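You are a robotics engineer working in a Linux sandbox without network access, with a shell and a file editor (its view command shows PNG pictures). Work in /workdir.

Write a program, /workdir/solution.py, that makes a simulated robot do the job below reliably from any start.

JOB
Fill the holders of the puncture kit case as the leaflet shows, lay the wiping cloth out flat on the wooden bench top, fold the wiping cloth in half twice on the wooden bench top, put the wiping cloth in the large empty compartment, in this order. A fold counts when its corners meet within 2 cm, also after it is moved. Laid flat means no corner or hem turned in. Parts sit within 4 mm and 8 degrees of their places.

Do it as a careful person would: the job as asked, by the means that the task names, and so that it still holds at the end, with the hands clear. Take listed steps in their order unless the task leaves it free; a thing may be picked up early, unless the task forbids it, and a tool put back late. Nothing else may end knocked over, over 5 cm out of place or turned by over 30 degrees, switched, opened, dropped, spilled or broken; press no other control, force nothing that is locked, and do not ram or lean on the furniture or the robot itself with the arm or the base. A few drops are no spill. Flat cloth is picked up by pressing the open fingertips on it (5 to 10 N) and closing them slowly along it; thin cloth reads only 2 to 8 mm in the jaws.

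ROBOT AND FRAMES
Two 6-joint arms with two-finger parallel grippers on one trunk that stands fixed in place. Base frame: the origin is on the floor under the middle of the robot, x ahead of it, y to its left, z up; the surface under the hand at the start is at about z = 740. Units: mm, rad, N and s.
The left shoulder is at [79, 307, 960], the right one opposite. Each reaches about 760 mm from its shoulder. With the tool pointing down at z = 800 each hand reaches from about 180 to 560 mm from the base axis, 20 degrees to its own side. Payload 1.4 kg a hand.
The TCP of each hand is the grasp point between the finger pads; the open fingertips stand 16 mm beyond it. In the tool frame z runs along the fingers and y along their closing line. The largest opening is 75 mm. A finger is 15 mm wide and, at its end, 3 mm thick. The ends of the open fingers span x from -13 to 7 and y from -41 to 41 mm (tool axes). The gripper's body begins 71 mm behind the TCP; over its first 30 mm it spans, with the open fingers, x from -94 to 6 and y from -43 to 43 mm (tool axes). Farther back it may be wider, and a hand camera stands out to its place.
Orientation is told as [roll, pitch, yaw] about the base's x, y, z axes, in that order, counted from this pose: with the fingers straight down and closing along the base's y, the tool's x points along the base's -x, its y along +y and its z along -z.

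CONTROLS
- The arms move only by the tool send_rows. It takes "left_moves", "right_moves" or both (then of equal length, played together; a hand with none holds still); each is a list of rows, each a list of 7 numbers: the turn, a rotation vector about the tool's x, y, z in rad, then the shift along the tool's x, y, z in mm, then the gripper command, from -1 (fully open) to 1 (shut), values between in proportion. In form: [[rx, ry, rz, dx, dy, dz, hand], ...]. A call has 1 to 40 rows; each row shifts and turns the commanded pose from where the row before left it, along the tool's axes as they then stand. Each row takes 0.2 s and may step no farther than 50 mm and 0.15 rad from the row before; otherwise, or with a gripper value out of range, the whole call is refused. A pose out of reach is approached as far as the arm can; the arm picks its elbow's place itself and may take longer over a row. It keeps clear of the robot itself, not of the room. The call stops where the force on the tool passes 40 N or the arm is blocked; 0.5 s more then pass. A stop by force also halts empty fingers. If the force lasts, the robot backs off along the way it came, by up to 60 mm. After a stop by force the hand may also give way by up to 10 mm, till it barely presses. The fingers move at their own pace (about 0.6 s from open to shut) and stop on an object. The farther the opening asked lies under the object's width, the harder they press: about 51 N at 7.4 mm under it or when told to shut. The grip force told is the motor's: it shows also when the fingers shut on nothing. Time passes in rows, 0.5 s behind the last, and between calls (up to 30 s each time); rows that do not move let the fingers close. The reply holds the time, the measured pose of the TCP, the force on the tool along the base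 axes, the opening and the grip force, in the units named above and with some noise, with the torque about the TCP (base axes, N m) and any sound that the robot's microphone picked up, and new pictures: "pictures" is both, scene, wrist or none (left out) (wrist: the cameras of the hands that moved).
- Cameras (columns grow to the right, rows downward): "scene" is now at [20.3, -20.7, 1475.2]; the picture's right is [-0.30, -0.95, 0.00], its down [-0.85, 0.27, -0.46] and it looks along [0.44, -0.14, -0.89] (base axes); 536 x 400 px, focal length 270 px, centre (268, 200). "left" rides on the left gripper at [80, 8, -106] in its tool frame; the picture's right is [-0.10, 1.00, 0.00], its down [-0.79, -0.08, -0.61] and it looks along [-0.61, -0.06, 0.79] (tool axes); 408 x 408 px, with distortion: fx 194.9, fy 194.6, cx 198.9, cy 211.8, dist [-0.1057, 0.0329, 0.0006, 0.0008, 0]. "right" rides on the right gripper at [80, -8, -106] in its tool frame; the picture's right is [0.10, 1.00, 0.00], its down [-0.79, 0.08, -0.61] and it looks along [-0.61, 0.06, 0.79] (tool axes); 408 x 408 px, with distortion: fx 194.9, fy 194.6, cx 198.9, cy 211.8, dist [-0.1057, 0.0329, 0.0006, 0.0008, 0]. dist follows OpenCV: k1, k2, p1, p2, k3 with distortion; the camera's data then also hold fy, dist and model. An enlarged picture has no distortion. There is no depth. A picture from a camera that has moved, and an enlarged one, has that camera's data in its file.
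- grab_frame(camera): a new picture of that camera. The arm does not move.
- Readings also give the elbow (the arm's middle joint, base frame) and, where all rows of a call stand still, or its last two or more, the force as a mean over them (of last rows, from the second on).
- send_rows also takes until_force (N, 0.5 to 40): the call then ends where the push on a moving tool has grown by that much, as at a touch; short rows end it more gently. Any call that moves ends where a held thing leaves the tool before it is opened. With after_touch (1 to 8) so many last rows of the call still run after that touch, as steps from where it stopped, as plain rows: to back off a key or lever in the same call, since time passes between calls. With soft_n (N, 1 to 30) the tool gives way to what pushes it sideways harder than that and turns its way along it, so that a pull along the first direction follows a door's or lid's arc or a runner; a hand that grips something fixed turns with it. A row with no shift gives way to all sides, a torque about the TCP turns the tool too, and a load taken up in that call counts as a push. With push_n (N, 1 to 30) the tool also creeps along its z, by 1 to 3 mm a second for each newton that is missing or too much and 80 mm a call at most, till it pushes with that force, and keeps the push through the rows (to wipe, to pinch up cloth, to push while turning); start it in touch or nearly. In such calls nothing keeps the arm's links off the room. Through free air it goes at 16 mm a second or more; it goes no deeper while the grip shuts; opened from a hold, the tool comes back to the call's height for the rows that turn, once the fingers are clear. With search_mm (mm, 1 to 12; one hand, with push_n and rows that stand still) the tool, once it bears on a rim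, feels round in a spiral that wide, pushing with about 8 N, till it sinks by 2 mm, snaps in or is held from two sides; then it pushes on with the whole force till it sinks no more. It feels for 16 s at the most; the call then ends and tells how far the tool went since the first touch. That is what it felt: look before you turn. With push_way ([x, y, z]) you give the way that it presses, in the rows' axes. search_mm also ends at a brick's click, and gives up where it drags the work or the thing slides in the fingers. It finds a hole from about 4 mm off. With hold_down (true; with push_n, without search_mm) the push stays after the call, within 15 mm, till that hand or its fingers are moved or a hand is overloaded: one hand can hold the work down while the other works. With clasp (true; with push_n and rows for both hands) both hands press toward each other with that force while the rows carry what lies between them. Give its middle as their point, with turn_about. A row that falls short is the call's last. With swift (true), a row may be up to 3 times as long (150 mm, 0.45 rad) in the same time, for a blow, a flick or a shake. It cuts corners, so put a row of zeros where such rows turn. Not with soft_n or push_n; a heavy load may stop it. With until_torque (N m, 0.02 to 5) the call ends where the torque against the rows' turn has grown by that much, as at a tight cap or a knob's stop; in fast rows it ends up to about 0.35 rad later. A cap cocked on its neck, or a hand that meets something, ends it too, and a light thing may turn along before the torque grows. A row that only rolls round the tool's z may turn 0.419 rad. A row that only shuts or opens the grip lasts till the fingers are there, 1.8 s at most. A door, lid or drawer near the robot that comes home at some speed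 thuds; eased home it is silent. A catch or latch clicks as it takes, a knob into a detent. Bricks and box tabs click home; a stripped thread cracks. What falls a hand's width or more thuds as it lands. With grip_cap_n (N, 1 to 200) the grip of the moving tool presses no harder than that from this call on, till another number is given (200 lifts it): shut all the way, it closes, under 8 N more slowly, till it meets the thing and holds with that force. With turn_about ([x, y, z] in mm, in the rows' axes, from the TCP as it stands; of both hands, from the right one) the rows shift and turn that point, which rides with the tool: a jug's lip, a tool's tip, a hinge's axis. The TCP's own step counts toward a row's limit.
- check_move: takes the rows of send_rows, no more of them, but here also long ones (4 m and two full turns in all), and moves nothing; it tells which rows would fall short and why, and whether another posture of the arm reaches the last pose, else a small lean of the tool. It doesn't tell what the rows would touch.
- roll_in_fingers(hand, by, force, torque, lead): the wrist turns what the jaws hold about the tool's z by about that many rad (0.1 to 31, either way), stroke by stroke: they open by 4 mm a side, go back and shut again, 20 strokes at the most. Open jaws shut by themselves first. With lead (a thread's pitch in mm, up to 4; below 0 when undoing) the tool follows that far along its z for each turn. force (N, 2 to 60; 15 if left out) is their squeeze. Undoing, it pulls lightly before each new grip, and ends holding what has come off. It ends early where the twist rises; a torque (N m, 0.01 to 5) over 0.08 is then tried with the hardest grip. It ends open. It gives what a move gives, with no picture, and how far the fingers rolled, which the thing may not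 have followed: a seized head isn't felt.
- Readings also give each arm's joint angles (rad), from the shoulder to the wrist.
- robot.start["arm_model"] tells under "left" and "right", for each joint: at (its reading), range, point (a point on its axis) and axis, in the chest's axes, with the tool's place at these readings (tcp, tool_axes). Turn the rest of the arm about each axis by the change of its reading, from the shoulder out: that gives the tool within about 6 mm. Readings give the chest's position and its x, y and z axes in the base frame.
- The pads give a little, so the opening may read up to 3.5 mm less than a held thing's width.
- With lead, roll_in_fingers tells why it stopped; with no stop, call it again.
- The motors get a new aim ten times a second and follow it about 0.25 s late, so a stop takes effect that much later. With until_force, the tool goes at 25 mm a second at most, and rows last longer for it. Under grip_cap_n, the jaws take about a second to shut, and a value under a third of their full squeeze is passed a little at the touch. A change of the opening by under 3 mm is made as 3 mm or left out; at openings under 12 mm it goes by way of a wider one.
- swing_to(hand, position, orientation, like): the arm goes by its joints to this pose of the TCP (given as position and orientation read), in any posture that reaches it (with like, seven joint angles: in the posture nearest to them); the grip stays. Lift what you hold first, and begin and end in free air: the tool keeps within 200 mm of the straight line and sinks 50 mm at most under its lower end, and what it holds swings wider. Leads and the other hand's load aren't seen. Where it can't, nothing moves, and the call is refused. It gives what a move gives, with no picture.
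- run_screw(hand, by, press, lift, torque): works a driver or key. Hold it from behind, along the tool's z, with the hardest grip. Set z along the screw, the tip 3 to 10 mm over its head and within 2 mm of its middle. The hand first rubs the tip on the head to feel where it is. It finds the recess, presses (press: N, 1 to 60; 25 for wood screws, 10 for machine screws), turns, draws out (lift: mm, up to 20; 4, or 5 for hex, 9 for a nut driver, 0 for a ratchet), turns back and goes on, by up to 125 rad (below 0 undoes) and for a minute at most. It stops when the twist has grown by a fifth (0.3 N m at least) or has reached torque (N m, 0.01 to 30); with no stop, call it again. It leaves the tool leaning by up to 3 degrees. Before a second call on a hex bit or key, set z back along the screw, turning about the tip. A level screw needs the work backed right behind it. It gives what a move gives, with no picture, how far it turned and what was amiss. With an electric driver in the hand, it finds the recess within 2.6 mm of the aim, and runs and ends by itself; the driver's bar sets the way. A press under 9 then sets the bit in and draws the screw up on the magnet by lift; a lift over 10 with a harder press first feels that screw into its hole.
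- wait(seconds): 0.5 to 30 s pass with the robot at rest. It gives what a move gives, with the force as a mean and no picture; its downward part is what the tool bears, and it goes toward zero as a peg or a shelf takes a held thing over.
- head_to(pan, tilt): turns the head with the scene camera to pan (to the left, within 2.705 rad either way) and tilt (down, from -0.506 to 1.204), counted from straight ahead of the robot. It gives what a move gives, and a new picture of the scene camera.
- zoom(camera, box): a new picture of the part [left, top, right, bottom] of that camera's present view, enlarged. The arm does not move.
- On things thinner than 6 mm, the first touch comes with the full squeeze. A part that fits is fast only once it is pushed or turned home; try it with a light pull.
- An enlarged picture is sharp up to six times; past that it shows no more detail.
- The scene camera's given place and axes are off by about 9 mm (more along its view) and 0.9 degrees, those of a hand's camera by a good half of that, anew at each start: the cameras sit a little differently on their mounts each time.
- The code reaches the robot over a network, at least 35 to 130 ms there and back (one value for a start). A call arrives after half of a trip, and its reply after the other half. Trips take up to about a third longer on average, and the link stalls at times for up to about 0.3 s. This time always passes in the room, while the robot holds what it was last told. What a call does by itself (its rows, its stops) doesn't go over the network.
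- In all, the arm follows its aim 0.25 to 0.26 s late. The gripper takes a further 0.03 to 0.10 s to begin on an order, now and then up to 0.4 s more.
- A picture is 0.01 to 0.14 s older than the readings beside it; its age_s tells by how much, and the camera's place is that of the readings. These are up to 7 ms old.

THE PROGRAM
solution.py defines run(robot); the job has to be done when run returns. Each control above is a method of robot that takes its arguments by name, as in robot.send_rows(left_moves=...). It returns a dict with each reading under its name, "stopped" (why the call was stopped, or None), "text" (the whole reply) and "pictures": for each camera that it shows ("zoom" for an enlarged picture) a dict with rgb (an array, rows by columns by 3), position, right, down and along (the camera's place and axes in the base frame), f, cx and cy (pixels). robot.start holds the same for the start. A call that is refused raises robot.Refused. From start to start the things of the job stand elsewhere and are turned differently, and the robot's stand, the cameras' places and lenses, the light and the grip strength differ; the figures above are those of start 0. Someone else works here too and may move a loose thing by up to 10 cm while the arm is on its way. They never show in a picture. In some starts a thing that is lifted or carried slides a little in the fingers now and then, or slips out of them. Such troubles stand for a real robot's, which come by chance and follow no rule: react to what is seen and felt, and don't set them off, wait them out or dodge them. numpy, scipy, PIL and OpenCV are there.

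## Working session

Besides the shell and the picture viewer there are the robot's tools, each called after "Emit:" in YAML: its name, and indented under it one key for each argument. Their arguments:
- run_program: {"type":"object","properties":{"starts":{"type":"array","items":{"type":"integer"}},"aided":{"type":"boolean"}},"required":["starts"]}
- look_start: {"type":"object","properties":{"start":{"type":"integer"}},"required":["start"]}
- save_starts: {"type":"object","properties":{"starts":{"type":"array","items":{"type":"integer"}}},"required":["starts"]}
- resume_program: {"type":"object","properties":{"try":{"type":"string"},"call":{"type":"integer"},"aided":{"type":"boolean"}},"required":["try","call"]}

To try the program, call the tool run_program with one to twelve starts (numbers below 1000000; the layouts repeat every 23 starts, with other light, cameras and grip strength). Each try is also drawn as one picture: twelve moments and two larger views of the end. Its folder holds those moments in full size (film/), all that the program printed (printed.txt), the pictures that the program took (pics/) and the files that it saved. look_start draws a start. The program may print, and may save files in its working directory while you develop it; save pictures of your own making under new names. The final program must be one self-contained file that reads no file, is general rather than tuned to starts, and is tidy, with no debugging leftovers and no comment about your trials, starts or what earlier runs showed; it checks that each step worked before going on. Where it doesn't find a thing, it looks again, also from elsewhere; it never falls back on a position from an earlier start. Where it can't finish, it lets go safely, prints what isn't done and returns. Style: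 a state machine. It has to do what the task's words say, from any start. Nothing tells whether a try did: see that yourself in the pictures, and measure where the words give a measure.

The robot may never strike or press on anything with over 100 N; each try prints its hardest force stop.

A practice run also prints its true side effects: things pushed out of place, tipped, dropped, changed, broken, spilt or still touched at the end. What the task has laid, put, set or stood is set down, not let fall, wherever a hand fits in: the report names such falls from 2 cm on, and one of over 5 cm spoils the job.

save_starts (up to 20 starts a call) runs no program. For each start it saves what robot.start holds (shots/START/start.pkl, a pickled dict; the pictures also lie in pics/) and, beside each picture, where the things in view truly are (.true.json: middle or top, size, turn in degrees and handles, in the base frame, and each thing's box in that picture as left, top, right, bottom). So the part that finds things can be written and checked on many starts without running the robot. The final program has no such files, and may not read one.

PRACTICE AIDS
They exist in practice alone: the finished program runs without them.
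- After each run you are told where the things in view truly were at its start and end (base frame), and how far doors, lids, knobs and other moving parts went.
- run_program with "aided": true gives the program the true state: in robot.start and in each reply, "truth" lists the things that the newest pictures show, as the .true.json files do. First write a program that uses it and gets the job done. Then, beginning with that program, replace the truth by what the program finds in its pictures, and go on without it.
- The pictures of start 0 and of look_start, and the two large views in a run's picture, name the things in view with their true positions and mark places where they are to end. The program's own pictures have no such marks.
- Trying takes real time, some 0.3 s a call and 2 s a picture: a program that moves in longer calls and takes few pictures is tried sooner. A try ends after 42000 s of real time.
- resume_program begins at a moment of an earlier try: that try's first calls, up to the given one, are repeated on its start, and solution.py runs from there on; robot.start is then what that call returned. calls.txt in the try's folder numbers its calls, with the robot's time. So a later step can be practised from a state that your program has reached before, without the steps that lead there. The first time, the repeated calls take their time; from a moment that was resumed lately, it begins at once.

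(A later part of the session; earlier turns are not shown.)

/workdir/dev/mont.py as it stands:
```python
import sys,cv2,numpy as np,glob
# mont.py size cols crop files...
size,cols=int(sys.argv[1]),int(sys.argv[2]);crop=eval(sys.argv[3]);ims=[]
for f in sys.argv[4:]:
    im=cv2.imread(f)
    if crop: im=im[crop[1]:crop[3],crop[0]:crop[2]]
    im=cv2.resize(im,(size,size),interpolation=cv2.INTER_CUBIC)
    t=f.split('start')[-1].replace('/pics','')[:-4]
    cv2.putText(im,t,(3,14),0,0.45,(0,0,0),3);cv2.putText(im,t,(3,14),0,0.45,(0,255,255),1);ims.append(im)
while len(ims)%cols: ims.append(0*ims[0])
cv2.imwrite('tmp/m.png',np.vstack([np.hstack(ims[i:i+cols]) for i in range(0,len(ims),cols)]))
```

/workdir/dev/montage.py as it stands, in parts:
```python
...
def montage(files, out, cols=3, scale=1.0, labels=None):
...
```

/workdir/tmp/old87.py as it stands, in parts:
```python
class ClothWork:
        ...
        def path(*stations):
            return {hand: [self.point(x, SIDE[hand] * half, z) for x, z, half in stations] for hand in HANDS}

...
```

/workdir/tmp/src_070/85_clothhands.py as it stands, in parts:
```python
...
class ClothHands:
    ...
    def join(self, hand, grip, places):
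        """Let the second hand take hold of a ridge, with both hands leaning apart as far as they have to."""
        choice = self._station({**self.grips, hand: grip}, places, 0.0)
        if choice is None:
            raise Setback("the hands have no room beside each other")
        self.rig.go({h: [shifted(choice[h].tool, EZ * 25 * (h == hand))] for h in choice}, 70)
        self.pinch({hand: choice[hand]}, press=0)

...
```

```bash
cd /workdir && ls runs/092_start46 | grep -v pkl | head -40; ls runs/092_start46/*.png runs/092*.png 2>/dev/null | head; cat src/50_cloth.py | sed -n 1,200p
```

```text
0467_top.jpg
0474_hand.jpg
0476_hand.jpg
0481_top.jpg
0488_hand.jpg
0490_hand.jpg
0495_top.jpg
0506_hand.jpg
0507_hand.jpg
0509_hand.jpg
0510_hand.jpg
0516_top.jpg
0529_hand.jpg
0530_hand.jpg
0532_hand.jpg
0533_hand.jpg
0539_top.jpg
0542_top.jpg
0552_hand.jpg
0553_hand.jpg
0559_hand.jpg
0560_hand.jpg
0565_hand.jpg
0571_hand.jpg
0576_top.jpg
0579_top.jpg
0586_hand.jpg
0591_hand.jpg
0598_hand.jpg
0603_top.jpg
0606_top.jpg
0613_hand.jpg
0619_hand.jpg
0622_top.jpg
0630_hand.jpg
0632_hand.jpg
0635_top.jpg
0643_hand.jpg
0645_hand.jpg
0648_top.jpg
runs/092_start46/film.png


# ----------------------------------------------------------------------------- the cloth

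CLOTH_SIDE = 276.0


def cloth_mask(rgb, seen, pitch, least=0.19):
    """The red cloth with its white stripes and its sheen, in a top view."""
    redness, warmth = hues(rgb)
    red = morph((redness > least + 0.8 * np.maximum(warmth, 0.1)) & seen, cv2.MORPH_OPEN, 1)
    if not red.any():
        return red
    red &= rgb[..., 0] > 0.3 * np.median(rgb[red, 0])
    sheen = (redness > 0.08 + 1.1 * np.abs(warmth)) & (rgb[..., 0] > 0.8 * np.median(rgb[red, 0]))
    glare = (redness > 0.06 + 0.9 * np.abs(warmth)) & (rgb[..., 0] > 240)
    red |= seen & (sheen & morph(red, cv2.MORPH_DILATE, 16 / pitch) | morph(glare, cv2.MORPH_OPEN, 2))
    return ndimage.binary_fill_holes(morph(red, cv2.MORPH_CLOSE, 9 / pitch))


def spot_cloth(view):
    """The points of the bench that the cloth covers in a wide view, or None."""
    pitch = 4.0
    grid = level_grid((500, -100), 720, pitch, BENCH_Z)
    pixels = view.project(grid)
    seen = view.shows(pixels) & (np.abs(grid[..., 0] - 500) < 400)
    mask = morph(cloth_mask(sample(view.rgb, pixels), seen, pitch, 0.09), cv2.MORPH_CLOSE, 16 / pitch)
    mask = largest(morph(mask, cv2.MORPH_OPEN, 24 / pitch))
    return grid[mask] if mask.sum() * pitch ** 2 > 6000 else None


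class Hem:
    """The stretch of the cloth's outline from one corner to another, anticlockwise."""

    def __init__(self, cloth, first, last):
        count = len(cloth.outline)
        self.points = cloth.outline[(first + np.arange((last - first) % count + 1)) % count]
        self.ends = self.points[[0, -1]]
        self.middle = self.ends.mean(0)
        self.length = np.linalg.norm(self.ends[1] - self.ends[0])
        self.along = unit(self.ends[1] - self.ends[0])
        self.outward = np.cross(self.along, EZ)
        self.sag = np.abs((self.points - self.middle) @ self.outward).max()
        self.corners, self.turns, self.cloth = (first, last), cloth.turns[[first, last]], cloth

    @cached_property
    def flaws(self):
        """About zero for a whole, straight hem between sharp corners."""
        return (abs(self.length - CLOTH_SIDE + 4) / 30 + self.sag / 20 + 6 * self.slant
                + np.maximum(1.35 - self.turns, 0).sum() * 1.5)

    @property
    def slant(self):
        """How far the stripes beside it are from running along or across it, as they do at a true hem."""
        points, grain = self.cloth.grain
        beside = (points - self.middle) @ self.outward > -55
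        return abs(np.angle(grain[beside].sum() * np.exp(-4j * heading(self.along)))) / 4

    @property
    def line(self):
        """The straight line through its middle stretch, as (a, b, c) with a x + b y + c = 0."""
        parts = np.array_split(self.points, 8)
        first, last = (at_height(np.concatenate(part).mean(0), 1) for part in (parts[1:4], parts[4:7]))
        return np.cross(first, last)

    def end_for(self, hand):
        """The corner on a hand's side, and how far the hem is askew there."""
        sense = 1 if self.along[1] * SIDE[hand] < 0 else -1
        points = self.points[::sense][:46]
        return points[0], wrap(heading(sense * (points[-1] - points[len(points) // 6])) - heading(self.along))


class ClothMap:
    """The cloth as seen from above, on a grid of millimetres."""

    def __init__(self, view, centre, half=300, z=BENCH_Z + 2):
        self.view = view
        self.grid = level_grid(np.round(centre[:2]), half, 1.0, z)
        pixels = view.project(self.grid)
        self.seen = view.shows(pixels)
        self.rgb = sample(view.smooth, pixels)
        self.red = cloth_mask(self.rgb, self.seen, 1.0)
        self.mask = largest(self.red)
        self.points = self.grid[self.mask]
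        self.area = len(self.points)

    @cached_property
    def outline(self):
        """Points a millimetre apart, anticlockwise."""
        cells = cv2.findContours(self.mask.astype(np.uint8), cv2.RETR_EXTERNAL, cv2.CHAIN_APPROX_NONE)[0][0][:, 0]
        ring = ndimage.gaussian_filter1d(self.grid[cells[:, 1], cells[:, 0]], 1.5, axis=0, mode="wrap")
        run = np.r_[0, np.cumsum(np.linalg.norm(np.diff(ring, axis=0), axis=1))]
        return np.stack([np.interp(np.arange(run[-1]), run, ring[:, k]) for k in range(3)], 1)

    @cached_property
    def turns(self):
        ahead = np.roll(self.outline, -22, axis=0) - self.outline
        return wrap(heading(ahead.T) - heading(np.roll(ahead, 22, axis=0).T))

    @cached_property
    def corners(self):
        """Places along the outline where it turns sharply."""
        highest = ndimage.maximum_filter1d(self.turns, 51, mode="wrap")
        return np.nonzero((self.turns == highest) & (self.turns > 0.5))[0]

    @cached_property
    def depth(self):
        """How far each cell lies inside the outline; negative outside."""
        return ndimage.distance_transform_edt(self.mask) - ndimage.distance_transform_edt(~self.mask)

    @cached_property
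    def grain(self):
        """Points inside the cloth, and the edges of its stripes there as complex numbers of four times their angle."""
        inside = self.depth > 6
        slopes = np.gradient(ndimage.gaussian_filter(self.rgb[..., 1] / (self.rgb[..., 0] + 1), 1.5))
        slope = (slopes[0] + 1j * slopes[1])[inside]
        return self.grid[inside], np.abs(slope) ** 2 * np.exp(4j * np.angle(slope))

    def _at(self, field, points):
        return sample(field.astype(np.float32), (points - self.grid[0, 0])[..., 1::-1])

    def depth_at(self, points):
        return self._at(self.depth, points)

    def halfway(self, point, way):
        """The middle of a line across the flat cloth. What the line lacks in length lies in waves, told by their sheen."""
        line = point + np.outer(np.arange(-180, 180), way)
        line = line[self.depth_at(line) > 0]
        redness = self._at(ndimage.gaussian_filter(hues(self.rgb)[0], 2), line)
        waves = ((redness / np.median(redness) - 1) ** 2 + 1e-4) * (self.depth_at(line) > 6)
        run = np.cumsum(1 + max(CLOTH_SIDE - len(line), 0) * waves / waves.sum())
        return line[np.searchsorted(run, run[-1] / 2)]

    def hold_near(self, point, outward, depth, around=16):
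        """The nearest place for a fingertip that has so much cloth ahead of it and some on all sides."""
        near = self.points[np.linalg.norm(self.points - point, axis=1) < depth + 50]
        lack = np.maximum(around - self.depth_at(near), 0) + np.maximum(-self.depth_at(near + outward * depth), 0)
        return near[(np.linalg.norm(near - point, axis=1) + 5 * lack).argmin()]

    def hems(self):
        return [Hem(self, first, last) for first in self.corners for last in self.corners if first != last]

    @cached_property
    def sides(self):
        """The four sides of a roughly rectangular outline."""
        yaw = np.radians(cv2.minAreaRect(self.outline[:, :2].astype(np.float32))[2])
        tips = [(self.outline @ (rot(EZ * (yaw + np.pi * (0.25 + k / 2))) @ EX)).argmax() for k in range(5)]
        return [Hem(self, first, last) for first, last in zip(tips, tips[1:])]

    def side_facing(self, direction):
        return max(self.sides, key=lambda side: side.outward @ direction)

    @property
    def unevenness(self):
        """Under one where the cloth lies flat with no corner or hem turned in."""
        return max((1 - self.area / CLOTH_SIDE ** 2) / 0.045,
                   *((CLOTH_SIDE - side.length) / 18 for side in self.sides),
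                   *(side.sag / 9 for side in self.sides),
                   *((1.5 - side.turns[0]) / 0.42 for side in self.sides))

    @cached_property
    def box(self):
        """Where the lines of the sides meet: near right, far right, far left and near left."""
        first = self.sides.index(self.side_facing(-EX))
        lines = [side.line for side in (self.sides * 3)[first:first + 5]]
        return np.array([at_height(point / point[2], self.grid[0, 0, 2]) for point in map(np.cross, lines, lines[1:])])

    @property
    def folds(self):
        """How often it is neatly folded in half, judged by its outline: once, twice, or else 0."""
        right, far, left, near = np.linalg.norm(self.box - np.roll(self.box, -1, 0), axis=1)
        once = max(abs(far - CLOTH_SIDE), abs(near - CLOTH_SIDE), abs(left + right - CLOTH_SIDE), abs(left - right) + 3)
        twice = np.abs(np.array([right - 7, far + 4, left - 7, near + 4]) - CLOTH_SIDE / 2).max()
        trace("CLOTH", "o%d t%d" % (once, twice))
        return 0 if max(side.sag for side in self.sides) > 18 else 1 if once < 16 else 2 if twice < 14 else 0

    def shift_in(self, view, point, radius):
        """How far a point appears shifted in another view, judged by the outline around it; None if that is not there."""
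        local = ClothMap(view, point, radius + 15, self.grid[0, 0, 2])
        edge = (local.red ^ morph(local.red, cv2.MORPH_ERODE, 1)) & ndimage.binary_erosion(local.seen, iterations=6)
        edge = local.grid[edge & (np.linalg.norm(local.grid - point, axis=-1) < radius)]
        if len(edge) < 20:
            return None
        edge = edge[::len(edge) // 200 + 1]
        shifts = level_grid((0, 0), 20, 2.0, 0.0).reshape(-1, 3)
        misses = np.minimum(np.abs(self.depth_at(edge[None] - shifts[:, None]) - 1), 5.0).mean(1)
        fit = np.r_[shifts[(misses + 0.05 * np.linalg.norm(shifts, axis=1)).argmin(), :2], 0, 0]
        modes = np.array(np.broadcast_arrays(EX, EY, np.cross(EZ, edge - point), edge - point))
        prior = np.diag(np.array([5, 5, 0.02, 0.03]) ** -2.0) * len(edge) / 4
        for _ in range(8):
            moved = edge - np.tensordot(fit, modes, 1)
            errors = self.depth_at(moved) - 1
            inward = sum(np.outer(self.depth_at(moved + 6 * e) - self.depth_at(moved - 6 * e), e) / 12 for e in (EX, EY))
            slopes, weights = (modes * inward).sum(-1), 1 / (1 + (errors / 2) ** 2)
            fit += np.linalg.solve(slopes * weights @ slopes.T + prior, slopes * weights @ errors - prior @ fit)
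        trace("shift_in", fit * [1, 1, 57, 100], np.median(np.abs(errors)))
        return at_height(fit, 0) if np.median(np.abs(errors)) < 2.5 + 250 / radius else None
```

```bash
cd /workdir && python3 dev/mont.py 330 4 None runs/092_start46/0622_top.jpg runs/092_start61/0610_top.jpg runs/092_start62/0549_top.jpg runs/092_start49/0516_top.jpg runs/092_start53/0609_top.jpg runs/092_start54/0548_top.jpg runs/092_start47/0854_top.jpg runs/092_start50/0523_top.jpg; grep -n COMPARTMENT src/*.py | head
```

```text
src/30_case.py:6:CASE_FLOOR, CASE_HEIGHT, COMPARTMENT_HALF = 4.0, 22.0, 96.0
src/30_case.py:7:DIVIDER_X, SLOT_X, RING_X, COMPARTMENT_X = -2.0, -66.3, -158.1, 95.5
src/87_clothwork.py:229:        end = apply(case, [COMPARTMENT_X, 0, CASE_FLOOR]) + level(diagonal) * V.get("end3", 72)
src/87_clothwork.py:256:        frame = case @ pose(np.eye(3), [COMPARTMENT_X, 0, CASE_FLOOR])
src/87_clothwork.py:264:        if np.abs(points).max() < COMPARTMENT_HALF - 3:
src/90_machine.py:135:        view = self.bench.view_from_above("right", COMPARTMENT_X)
```

View /workdir/tmp/m.png

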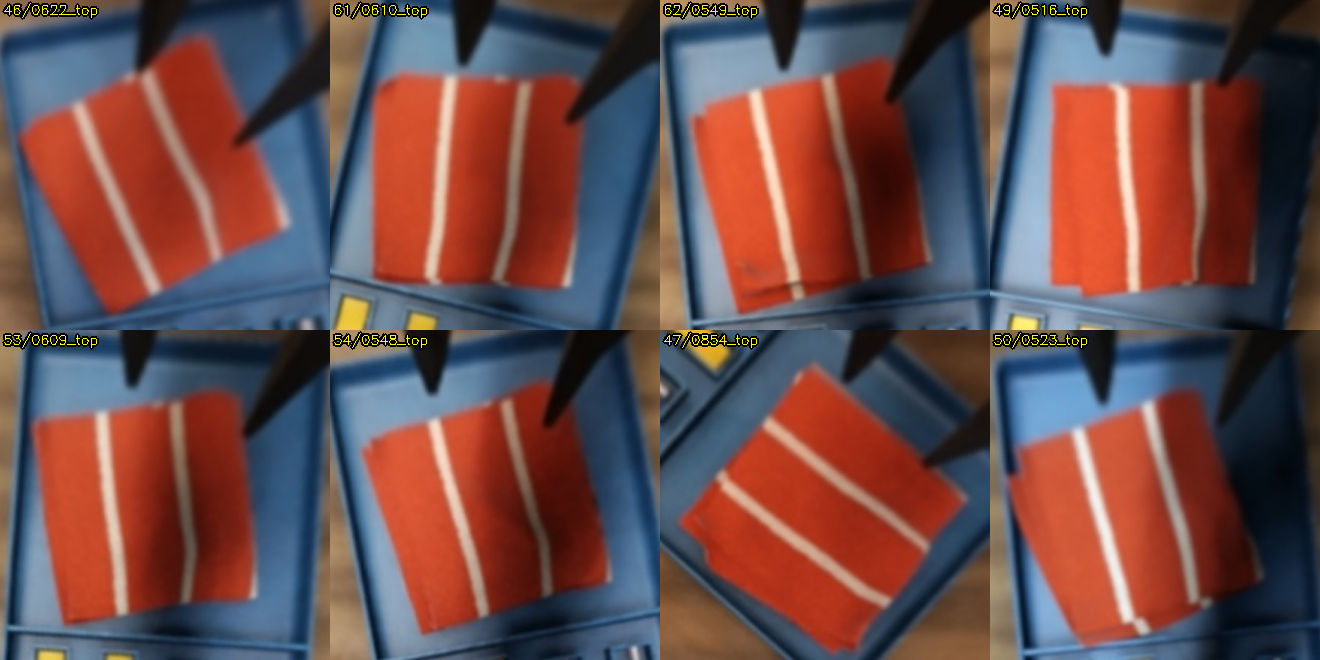

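```bash
cd /workdir && for s in 47 50 58 66; do ls runs/092_start$s/*_top.jpg runs/092_start$s/*_hand.jpg | xargs -n1 basename | sort | tr '\n' ' ' | cut -c1-900; echo; done; cat dev/tops.py | head -30
```

```text
0682_top.jpg 0689_hand.jpg 0691_hand.jpg 0696_top.jpg 0703_hand.jpg 0705_hand.jpg 0710_top.jpg 0720_hand.jpg 0722_hand.jpg 0727_top.jpg 0737_hand.jpg 0738_hand.jpg 0740_hand.jpg 0741_hand.jpg 0747_top.jpg 0758_hand.jpg 0759_hand.jpg 0761_hand.jpg 0762_hand.jpg 0768_top.jpg 0771_top.jpg 0782_hand.jpg 0783_hand.jpg 0789_hand.jpg 0790_hand.jpg 0795_hand.jpg 0801_hand.jpg 0806_top.jpg 0809_top.jpg 0816_hand.jpg 0821_hand.jpg 0828_hand.jpg 0833_top.jpg 0836_top.jpg 0844_hand.jpg 0851_hand.jpg 0854_top.jpg 1021_top.jpg 

0389_top.jpg 0396_hand.jpg 0399_hand.jpg 0404_top.jpg 0411_hand.jpg 0413_hand.jpg 0418_top.jpg 0430_hand.jpg 0431_hand.jpg 0433_hand.jpg 0434_hand.jpg 0440_top.jpg 0443_top.jpg 0453_hand.jpg 0454_hand.jpg 0460_hand.jpg 0461_hand.jpg 0466_hand.jpg 0472_hand.jpg 0477_top.jpg 0480_top.jpg 0487_hand.jpg 0492_hand.jpg 0499_hand.jpg 0504_top.jpg 0507_top.jpg 0514_hand.jpg 0520_hand.jpg 0523_top.jpg 0531_hand.jpg 0533_hand.jpg 0536_top.jpg 0543_hand.jpg 0545_hand.jpg 0548_top.jpg 0555_hand.jpg 0557_hand.jpg 0560_top.jpg 0567_hand.jpg 0569_hand.jpg 0572_top.jpg 0581_hand.jpg 0583_hand.jpg 0586_top.jpg 0593_hand.jpg 0595_hand.jpg 0598_top.jpg 0605_hand.jpg 0607_hand.jpg 0610_top.jpg 0617_hand.jpg 0619_hand.jpg 0624_top.jpg 

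0416_top.jpg 0426_hand.jpg 0428_hand.jpg 0433_top.jpg 0445_hand.jpg 0447_hand.jpg 0452_top.jpg 0460_hand.jpg 0462_hand.jpg 0467_top.jpg 0478_hand.jpg 0479_hand.jpg 0481_hand.jpg 0482_hand.jpg 0488_top.jpg 0500_hand.jpg 0501_hand.jpg 0503_hand.jpg 0504_hand.jpg 0511_top.jpg 0517_hand.jpg 0519_hand.jpg 0524_top.jpg 0527_top.jpg 0539_hand.jpg 0540_hand.jpg 0546_hand.jpg 0547_hand.jpg 0552_hand.jpg 0558_hand.jpg 0563_top.jpg 0566_top.jpg 0573_hand.jpg 0578_hand.jpg 0585_hand.jpg 0590_top.jpg 0593_top.jpg 0600_hand.jpg 0606_hand.jpg 0609_top.jpg 0628_top.jpg 

0605_top.jpg 0612_hand.jpg 0615_hand.jpg 0620_top.jpg 0627_hand.jpg 0629_hand.jpg 0634_top.jpg 0648_hand.jpg 0649_hand.jpg 0651_hand.jpg 0652_hand.jpg 0658_top.jpg 0668_hand.jpg 0669_hand.jpg 0671_hand.jpg 0672_hand.jpg 0678_top.jpg 0681_top.jpg 0691_hand.jpg 0692_hand.jpg 0698_hand.jpg 0699_hand.jpg 0704_hand.jpg 0710_hand.jpg 0715_top.jpg 0718_top.jpg 0725_hand.jpg 0730_hand.jpg 0737_hand.jpg 0742_top.jpg 0745_top.jpg 0753_hand.jpg 0755_hand.jpg 0760_top.jpg 0767_hand.jpg 0774_hand.jpg 0779_top.jpg 0787_hand.jpg 0789_hand.jpg 0794_top.jpg 0805_hand.jpg 0806_hand.jpg 0812_hand.jpg 0813_hand.jpg 0817_hand.jpg 0818_hand.jpg 0824_top.jpg 0831_hand.jpg 0833_hand.jpg 0838_top.jpg 0848_hand.jpg 0849_hand.jpg 0855_hand.jpg 0856_hand.jpg 0860_hand.jpg 0861_hand.jpg 0867_top.jpg 0874_hand.jpg 0876_hand.jpg 0881_top.jpg 0891_hand.jpg 0892_hand.jpg 0898_hand.jpg 0899_hand.jpg 0903_hand.jpg 0904_ha

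import sys,glob,cv2,os
sys.path.insert(0,'/workdir/dev');from montage import montage
# tops.py pattern size cols dirs...
pat,size,cols=sys.argv[1],int(sys.argv[2]),int(sys.argv[3]);fs=[]
if os.path.exists('/workdir/tmp/m.png'): os.remove('/workdir/tmp/m.png')
for d in sys.argv[4:]: fs+=sorted(sum([glob.glob(f'{d}/{p}.jpg') for p in pat.split(',')],[]))
def fit(i): k=size/max(i.shape[:2]);return cv2.resize(i,None,fx=k,fy=k,interpolation=cv2.INTER_AREA if k<1 else cv2.INTER_CUBIC)
montage([fit(cv2.imread(f)) for f in fs],'/workdir/tmp/m.png',cols,1,[f.split('start')[1][:-4] for f in fs])
```

```bash
cd /workdir && r=runs/092_start; python3 dev/mont.py 260 6 None ${r}47/{0771_top,0809_top,0816_hand,0821_hand,0828_hand,0833_top}.jpg ${r}50/{0443_top,0480_top,0487_hand,0492_hand,0499_hand,0504_top}.jpg ${r}58/{0527_top,0566_top,0573_hand,0578_hand,0585_hand,0590_top}.jpg ${r}66/{0681_top,0718_top,0725_hand,0730_hand,0737_hand,0742_top}.jpg
```

```text
(no output)
```

View /workdir/tmp/m.png

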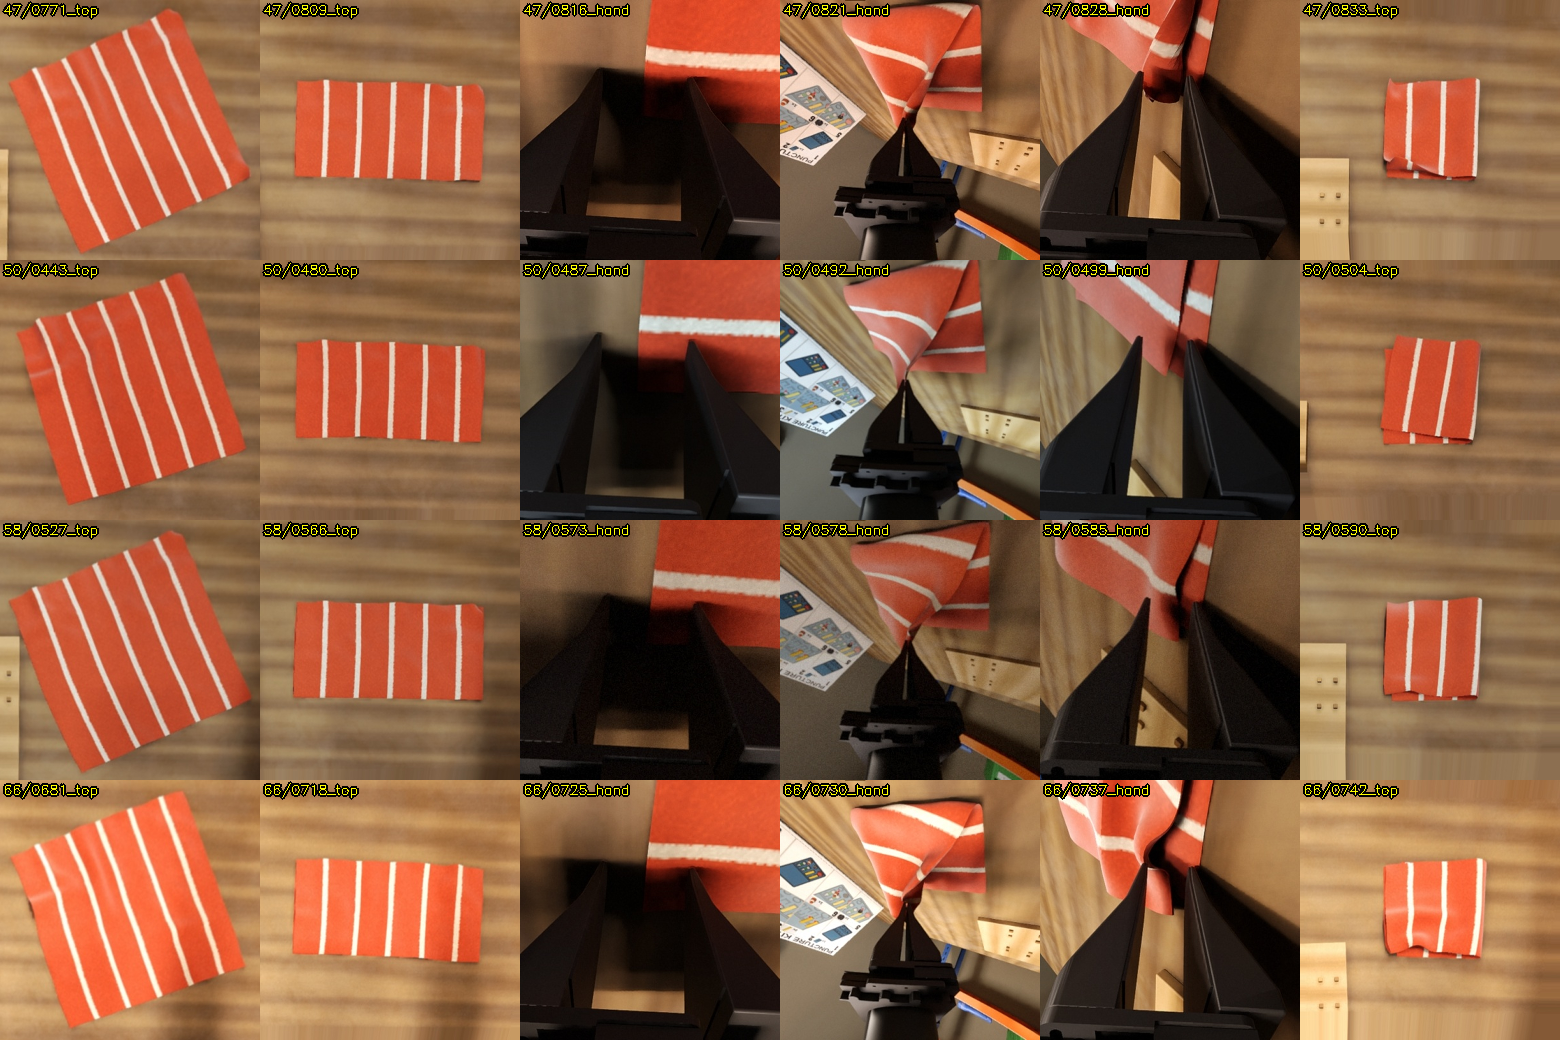

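```bash
cd /workdir && cat > dev/seg.py <<'EOF'
import sys,re
# seg.py state pattern dirs...: lines of the first visit of a state that match a pattern
state,pat=sys.argv[1],re.compile(sys.argv[2])
for d in sys.argv[3:]:
    L=open(d+'/printed.txt').read().split('\n');on=False;out=[]
    for l in L:
        if 'STATE' in l:
            if on: break
            on=state in l
        elif on and pat.search(l): out.append(l.strip())
    print(d.split('start')[1]+':',' ; '.join(out)[:700])
EOF
grep -n -A16 "fold_twice" runs/092_start47/printed.txt | cut -c1-200 | head -30; grep -n "def trace_hand" -A14 dev/*.py | head -30
```

```text
1542:[806 1216s] STATE fold_twice
1543-[809 1217s] CLOTH 38 u 10.9 0.52 top 12 
1544-[809 1217s] CLOTH pairs -1 -5 -3|-2 -1 -3
1545-  ~[810 1221s] lag right [-0.67 -0.05 -0.09 -1.32  2.18 -3.92] [ 1.4 -0.2  1.5] [] None
1546-  ~[811 1222s] lag right [-0.19 -0.06 -0.21 -0.49  0.03 -1.91] [ 0.5 -0.1 -0.1] [] None
1547-[812 1222s] shift_in [ 3.49  1.27 -0.    1.34] 0.59
1548-  ~[813 1223s] lag right [-0.3  -0.04 -0.21 -0.85  0.44 -2.4 ] [-1.7  0.   1.2] [] None
1549-  ~[813 1223s] ease [-0.59  0.74 -4.42] 0.97
1550-  ~[814 1224s] lag right [ 0.05 -0.06  0.04 -0.19 -0.73 -0.9 ] [ 0.2 -0.7  1.7] [] None
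1551-  ~[814 1224s] ease [ 1.11 -0.36  0.88] 1.18
1552-  ~[815 1226s] lag right [-1.79  0.86  0.44  2.63  8.77 -5.36] [ 1.1 -0.5  4.1] [] None
1553-  ~[817 1228s] lag right [-0.19  0.85 -0.15  2.41 -0.88 -6.56] [-2.5 -0.8  6. ] ['grip_cap_n'] None
1554-  ~[818 1230s] lag right [ 0.36  0.1  -0.1   0.35 -1.43 -0.09] [0.1 0.1 0.7] [] None
1555-[818 1230s] pinch right -1.6 0.0 1.7
1556-  ~[819 1235s] lag right [ 0.6  -0.03  0.91  1.33 -3.73  0.12] [-3.4 -1.8 -0.1] [] None
1557-[822 1236s] shift_in [-1.39 -0.6  -0.19  0.17] 0.47
1558-  ~[823 1239s] lag right [ 0.48 -0.58  0.89 -0.91 -5.42 -0.46] [ 0.  -1.5  1.5] [] None
dev/debug.py:48:def trace_hand(rig,h,T=None):
dev/debug.py-49-    if V.get('mid') and rig.jaws[h]>35 and T is not None:
dev/debug.py-50-        v=rig.look(h);k=_tc();t=apply(rig.at(h),TIPS);dump('press',(v.rgb.astype(np.uint8),v.pose,v.focal,v.centre,k,t));trace('CLOTH',h[0]+'(%d %d %d)'%tuple(np.round(t-apply(T,TIPS))))
dev/debug.py-51-    if V.get('pics'): snap('hand',rig.zoom(h,[120,140,280,300]).rgb)
dev/debug.py-52-def trace_hang(rig):
dev/debug.py-53-    if _tc() is None: return
dev/debug.py-54-    rig.robot.grab_frame(camera='right')
dev/debug.py-55-    if V.get('pics'):
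dev/debug.py-56-        for h in HANDS:
dev/debug.py-57-            if rig.jaws[h]==0: snap('hand',rig.zoom(h,[100,40,300,240]).rgb)
dev/debug.py-58-    if V.get('hangpic') and not V.get('fold'):
dev/debug.py-59-        k=_tc();snap('hang',rig.zoom_on(k[np.argsort(k[:,2])[:2]]+[0,0,30],60).rgb)
dev/debug.py-60-    if V.get('fold'): trace('CLOTH hang',gaps(_tc()))
dev/debug.py-61-    trace('HELD',[(h,rig.width(h),true_near(apply(rig.at(h),TIPS)).tolist()) for h in HANDS if rig.jaws[h]==0])
dev/debug.py-62-def trace_fit(tag,v,kind,T):
```

```bash
cd /workdir && python3 - <<'EOF'
import glob,re
for d in sorted(glob.glob('runs/091_*'))+sorted(glob.glob('runs/092_*')):
    L=open(d+'/printed.txt').read().split('\n')
    i=[k for k,l in enumerate(L) if 'STATE fold_twice' in l]
    if not i: continue
    seg=[]
    for l in L[i[0]+1:]:
        if 'STATE' in l: break
        seg.append(l)
    g=lambda p:[re.sub(r'\s+',' ',l.split('] ',1)[1]) for l in seg if p in l]
    k=[n for n,l in enumerate(seg) if 'grip_cap_n' in l][-1]
    f=lambda l:' '.join('%.1f'%float(x) for x in re.findall(r'-?\d+\.?\d*',l.split('lag right')[1])[3:9])
    print(d[5:],g('shift_in')[0][9:],'|',f(seg[k-1]),'|',f(seg[k]),'|',g('pinch')[-1][12:],'|',g('down')[0][11:] if g('down') else '')
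EOF
```

```text
Traceback (most recent call last):
  File "<stdin>", line 13, in <module>
  File "<stdin>", line 12, in <lambda>
IndexError: list index out of range
```

```bash
cd /workdir && cat > dev/f2.py <<'EOF'
import glob,re,sys
for d in sys.argv[1:]:
    L=open(d+'/printed.txt').read().split('\n')
    i=[k for k,l in enumerate(L) if 'STATE fold_twice' in l]
    if not i: continue
    seg=[]
    for l in L[i[0]+1:]:
        if 'STATE' in l: break
        seg.append(l)
    g=lambda p:[re.sub(r'\s+',' ',l.split('] ',1)[1]) for l in seg if p in l]
    lag=[l for l in seg if 'lag right' in l]
    ks=[n for n,l in enumerate(lag) if 'grip_cap_n' in l]
    if not ks: continue
    k=ks[-1]
    f=lambda l:' '.join('%.1f'%float(x) for x in re.findall(r'-?\d+\.?\d*',l.split('lag right')[1])[3:9])
    print(d[5:],g('shift_in')[0][9:],'|',f(lag[k-1]),'|',f(lag[k]),'|',g('pinch')[-1][12:],'|',g('down')[0][11:] if g('down') else '')
EOF
python3 dev/f2.py runs/091_* runs/092_*; grep -n "def pressing" -B12 -A12 src/10_arm.py
```

```text
091_start26 [-1.65 2.24 -0.16 0.88] 0.94 | 5.9 8.6 -5.8 -0.9 0.0 2.6 | 5.6 0.2 -6.3 -3.6 -0.1 4.2 | -1.59 0.0 2.1 | gap 8 2 4 3|-3 -1 5|-1 -1 6|1 -2 1
091_start27 [ 0.17 1.02 0.02 -0.15] 0.34 | 7.9 9.8 -6.2 0.6 0.9 4.8 | 9.0 1.0 -6.9 -2.4 -0.1 3.1 | -1.6 -0.16 2.0 | gap 9 -3 3 3|1 -2 7|4 0 9|-1 0 1
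091_start32 [ 1.02 -0.86 -0.15 -0.81] 0.31 | 0.4 7.0 -5.0 0.5 1.3 3.4 | 1.2 -1.7 -5.6 -1.6 0.3 3.6 | -1.58 0.0 2.5 | gap 10 0 1 3|-1 1 5|1 2 9|-1 -5 1
091_start35 [-1.94 1.29 0.19 -2.49] 0.8 | 1.9 8.1 -4.6 1.0 0.6 3.3 | 1.8 -1.8 -5.3 -1.1 -1.1 3.9 | -1.59 0.0 2.5 | gap 16 0 2 3|-4 -3 12|3 1 17|0 0 1
091_start36 [-2.01 0.93 -0.13 -1.92] 0.75 | 2.4 7.3 -2.6 0.7 0.2 3.0 | 0.9 -1.5 -3.4 -4.7 0.4 6.5 | -1.56 0.0 2.2 | gap 13 1 1 3|-1 -1 7|1 4 11|-1 -4 1
091_start38 [1.13 0.21 0.06 0.34] 0.75 | 4.3 7.5 -5.0 0.3 -0.4 4.1 | 5.6 -2.1 -7.3 -2.9 0.2 6.5 | -1.59 0.0 1.8 | gap 15 -2 -2 2|2 0 10|3 4 13|-3 -3 1
091_start40 [ 2.26 -2.19 0.08 -0.6 ] 0.88 | 1.8 6.5 -3.2 1.1 0.2 1.9 | 2.5 -1.4 -4.0 -2.2 -0.6 2.5 | -1.6 0.0 2.3 | gap 11 1 0 2|-2 -1 4|1 6 7|1 -4 1
091_start41 [ 0.19 -1.62 -0.15 0.38] 0.56 | -0.1 7.0 -6.0 -0.1 0.3 4.5 | 0.7 2.5 -7.3 -1.0 1.1 3.7 | -1.59 0.0 2.1 | gap 9 1 1 3|-4 1 9|2 0 10|1 -1 1
091_start43 [ 0.11 -1.11 -0.11 -2.36] 0.62 | 0.2 7.9 -3.1 0.3 -0.7 3.7 | 0.5 -2.2 -4.4 -2.2 -0.1 4.0 | -1.61 0.0 2.6 | gap 10 -1 6 3|-2 -4 5|3 -3 7|-1 1 1
091_start44 [ 2.64 -1.98 -0. -0.92] 0.56 | 1.3 6.9 -3.8 1.7 0.4 3.1 | 2.3 -1.2 -4.5 -2.6 -0.7 3.2 | -1.59 0.0 2.5 | gap 14 -5 4 3|-2 -1 10|2 2 14|4 -5 1
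092_start46 [ 1.03 -1.68 -0.05 -0.17] 0.59 | 0.1 7.6 -6.0 -0.5 -0.3 4.8 | -0.0 0.3 -6.5 -2.3 0.6 5.1 | -1.6 0.0 2.1 | gap 9 0 2 3|-2 0 8|3 -2 9|-1 1 1
092_start47 [ 3.49 1.27 -0. 1.34] 0.59 | 2.6 8.8 -5.4 1.1 -0.5 4.1 | 2.4 -0.9 -6.6 -2.5 -0.8 6.0 | -1.6 0.0 1.7 | gap 27 8 -1 3|-18 3 12|4 1 16|7 -2 1
092_start49 [-1.95 1.83 0.18 0.39] 0.97 | 5.1 7.0 -5.5 0.8 0.5 0.8 | 4.0 0.2 -5.6 -1.6 -0.6 2.1 | -1.58 0.0 2.2 | gap 7 2 1 3|-3 1 5|-2 -1 6|2 -2 1
092_start50 [ 1.91 1.71 0.18 -1.59] 0.62 | 7.7 10.9 -5.7 0.0 0.7 1.7 | 7.3 0.8 -7.8 -2.0 1.3 5.0 | -1.61 -0.08 1.5 | gap 26 -10 10 4|9 -9 4|10 -8 6|-9 7 1
092_start53 [ 1.5 1.08 0.07 -0.71] 0.62 | 4.5 7.4 -5.2 2.8 -0.1 1.5 | 3.1 -0.7 -5.7 -1.5 0.3 4.5 | -1.59 0.0 2.6 | gap 12 0 2 3|0 -1 8|2 3 11|-2 -3 1
092_start54 [ 0.63 1.55 0.04 -1.37] 0.44 | 3.6 8.2 -4.7 0.6 -0.8 2.0 | 3.3 -1.1 -5.4 -2.2 -0.3 3.5 | -1.56 0.0 2.2 | gap 13 -2 4 4|-1 -2 8|-1 3 11|4 -4 1
092_start58 [ 1.37 -1.43 0.09 -0.45] 0.7 | 1.9 8.2 -4.7 0.5 -0.2 1.9 | 5.2 0.8 -6.4 -1.7 1.0 5.0 | -1.59 0.0 1.9 | gap 58 7 6 4|-25 -29 4|10 17 7|7 5 1
092_start61 [ 1. 0.13 0.09 -0.5 ] 0.59 | 3.9 7.9 -5.1 0.5 0.2 3.8 | 6.9 3.0 -8.6 -2.0 -0.2 7.9 | -1.59 0.0 2.2 | gap 18 -2 0 2|-1 -2 12|6 3 17|-3 -2 1
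092_start62 [ 0.76 0.13 0.24 -1.72] 0.52 | 8.1 14.9 -9.6 -1.8 -0.1 7.0 | 7.5 4.5 -10.5 -2.3 0.4 5.1 | -1.59 0.0 3.3 | gap 12 0 1 3|-2 4 10|2 0 10|-1 -5 1
092_start66 [ 2.16 -1.41 0.09 -1.42] 0.31 | 0.4 7.5 -4.4 0.8 0.4 3.6 | 3.2 -1.0 -5.3 -2.3 0.1 5.7 | -1.62 0.0 2.0 | gap 31 3 -12 3|-6 15 1|-4 12 2|6 -14 1
88-        gaps = gaps + (SIDE[hand] * hand_balls(T, opening) @ normals - HAND_BALLS[:, 3:4]).min((0, 1))
89-        knots = [f[:3, 3] for f in link_frames(hand, joints(hand, T))[2:5]]
90-        spines.append(np.r_[np.linspace(knots[:-1], knots[1:], 6).reshape(-1, 3), [apply(T, CAMERA)]])
91-    radii = np.r_[np.full(12, 77), 40]
92-    return min(gaps.max(), (np.linalg.norm(spines[0][:, None] - spines[1], axis=-1) - radii - radii[:, None]).min())
93-
94-
95-def reach_margin(hand, T):
96-    """How far the joints are from their limits, or the hand from the deck; negative if out of reach."""
97-    return min(joint_margin(hand, T), deck_margin(T) / 100)
98-
99-
100:def pressing(hand, T, force, aside=0.0):
101-    """The pose to aim at so that the soft arm, held up at T, presses down with that force, and aside with another."""
102-    q = joints(hand, T)
103-    frames = link_frames(hand, q)
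104-    torques = [f[:3, :3] @ axis @ np.cross(apply(T, TIPS) - f[:3, 3], aside - EZ * force)
105-               for f, axis in zip(frames, JOINT_AXES)]
106-    return link_frames(hand, q + torques / JOINT_STIFFNESS)[-1] @ inverse(frames[-1]) @ T
107-
108-
109-def bearing(hand, point):
110-    return heading(np.asarray(point)[:2] - ARM_BASE[hand][:2])
111-
112-
```

```bash
cd /workdir && cat > dev/sw.py <<'EOF'
import sys,glob,cv2,re,os
sys.path.insert(0,'/workdir/dev');from montage import montage
ims=[];names=[]
for d in sys.argv[1:]:
    L=open(d+'/printed.txt').read()
    m=re.search(r'\[(\d+) \d+s\] STATE fold_twice',L)
    if not m: continue
    a=int(m.group(1));n=re.search(r'\[(\d+) \d+s\] STATE',L[m.end():]);b=int(n.group(1)) if n else 9999
    fs=[f for f in sorted(glob.glob(d+'/*_hand.jpg')) if a<int(os.path.basename(f)[:4])<=b]
    top=[f for f in sorted(glob.glob(d+'/*_top.jpg')) if b<=int(os.path.basename(f)[:4])][:1]
    i=cv2.imread(fs[-2]);h=i.shape[0];i=i[int(.0*h):int(.6*h),int(.2*h):int(.8*h)]
    t=cv2.imread(top[0]);h=t.shape[0];t=t[int(.25*h):int(.75*h),int(.25*h):int(.75*h)]
    for j in (i,cv2.imread(fs[-1]),t): ims.append(cv2.resize(j,(260,260),interpolation=cv2.INTER_CUBIC));names.append(d.split('start')[1])
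montage(ims,'/workdir/tmp/m.png',6,1,names)
EOF
python3 dev/sw.py runs/092_*
```

```text
(no output)
```

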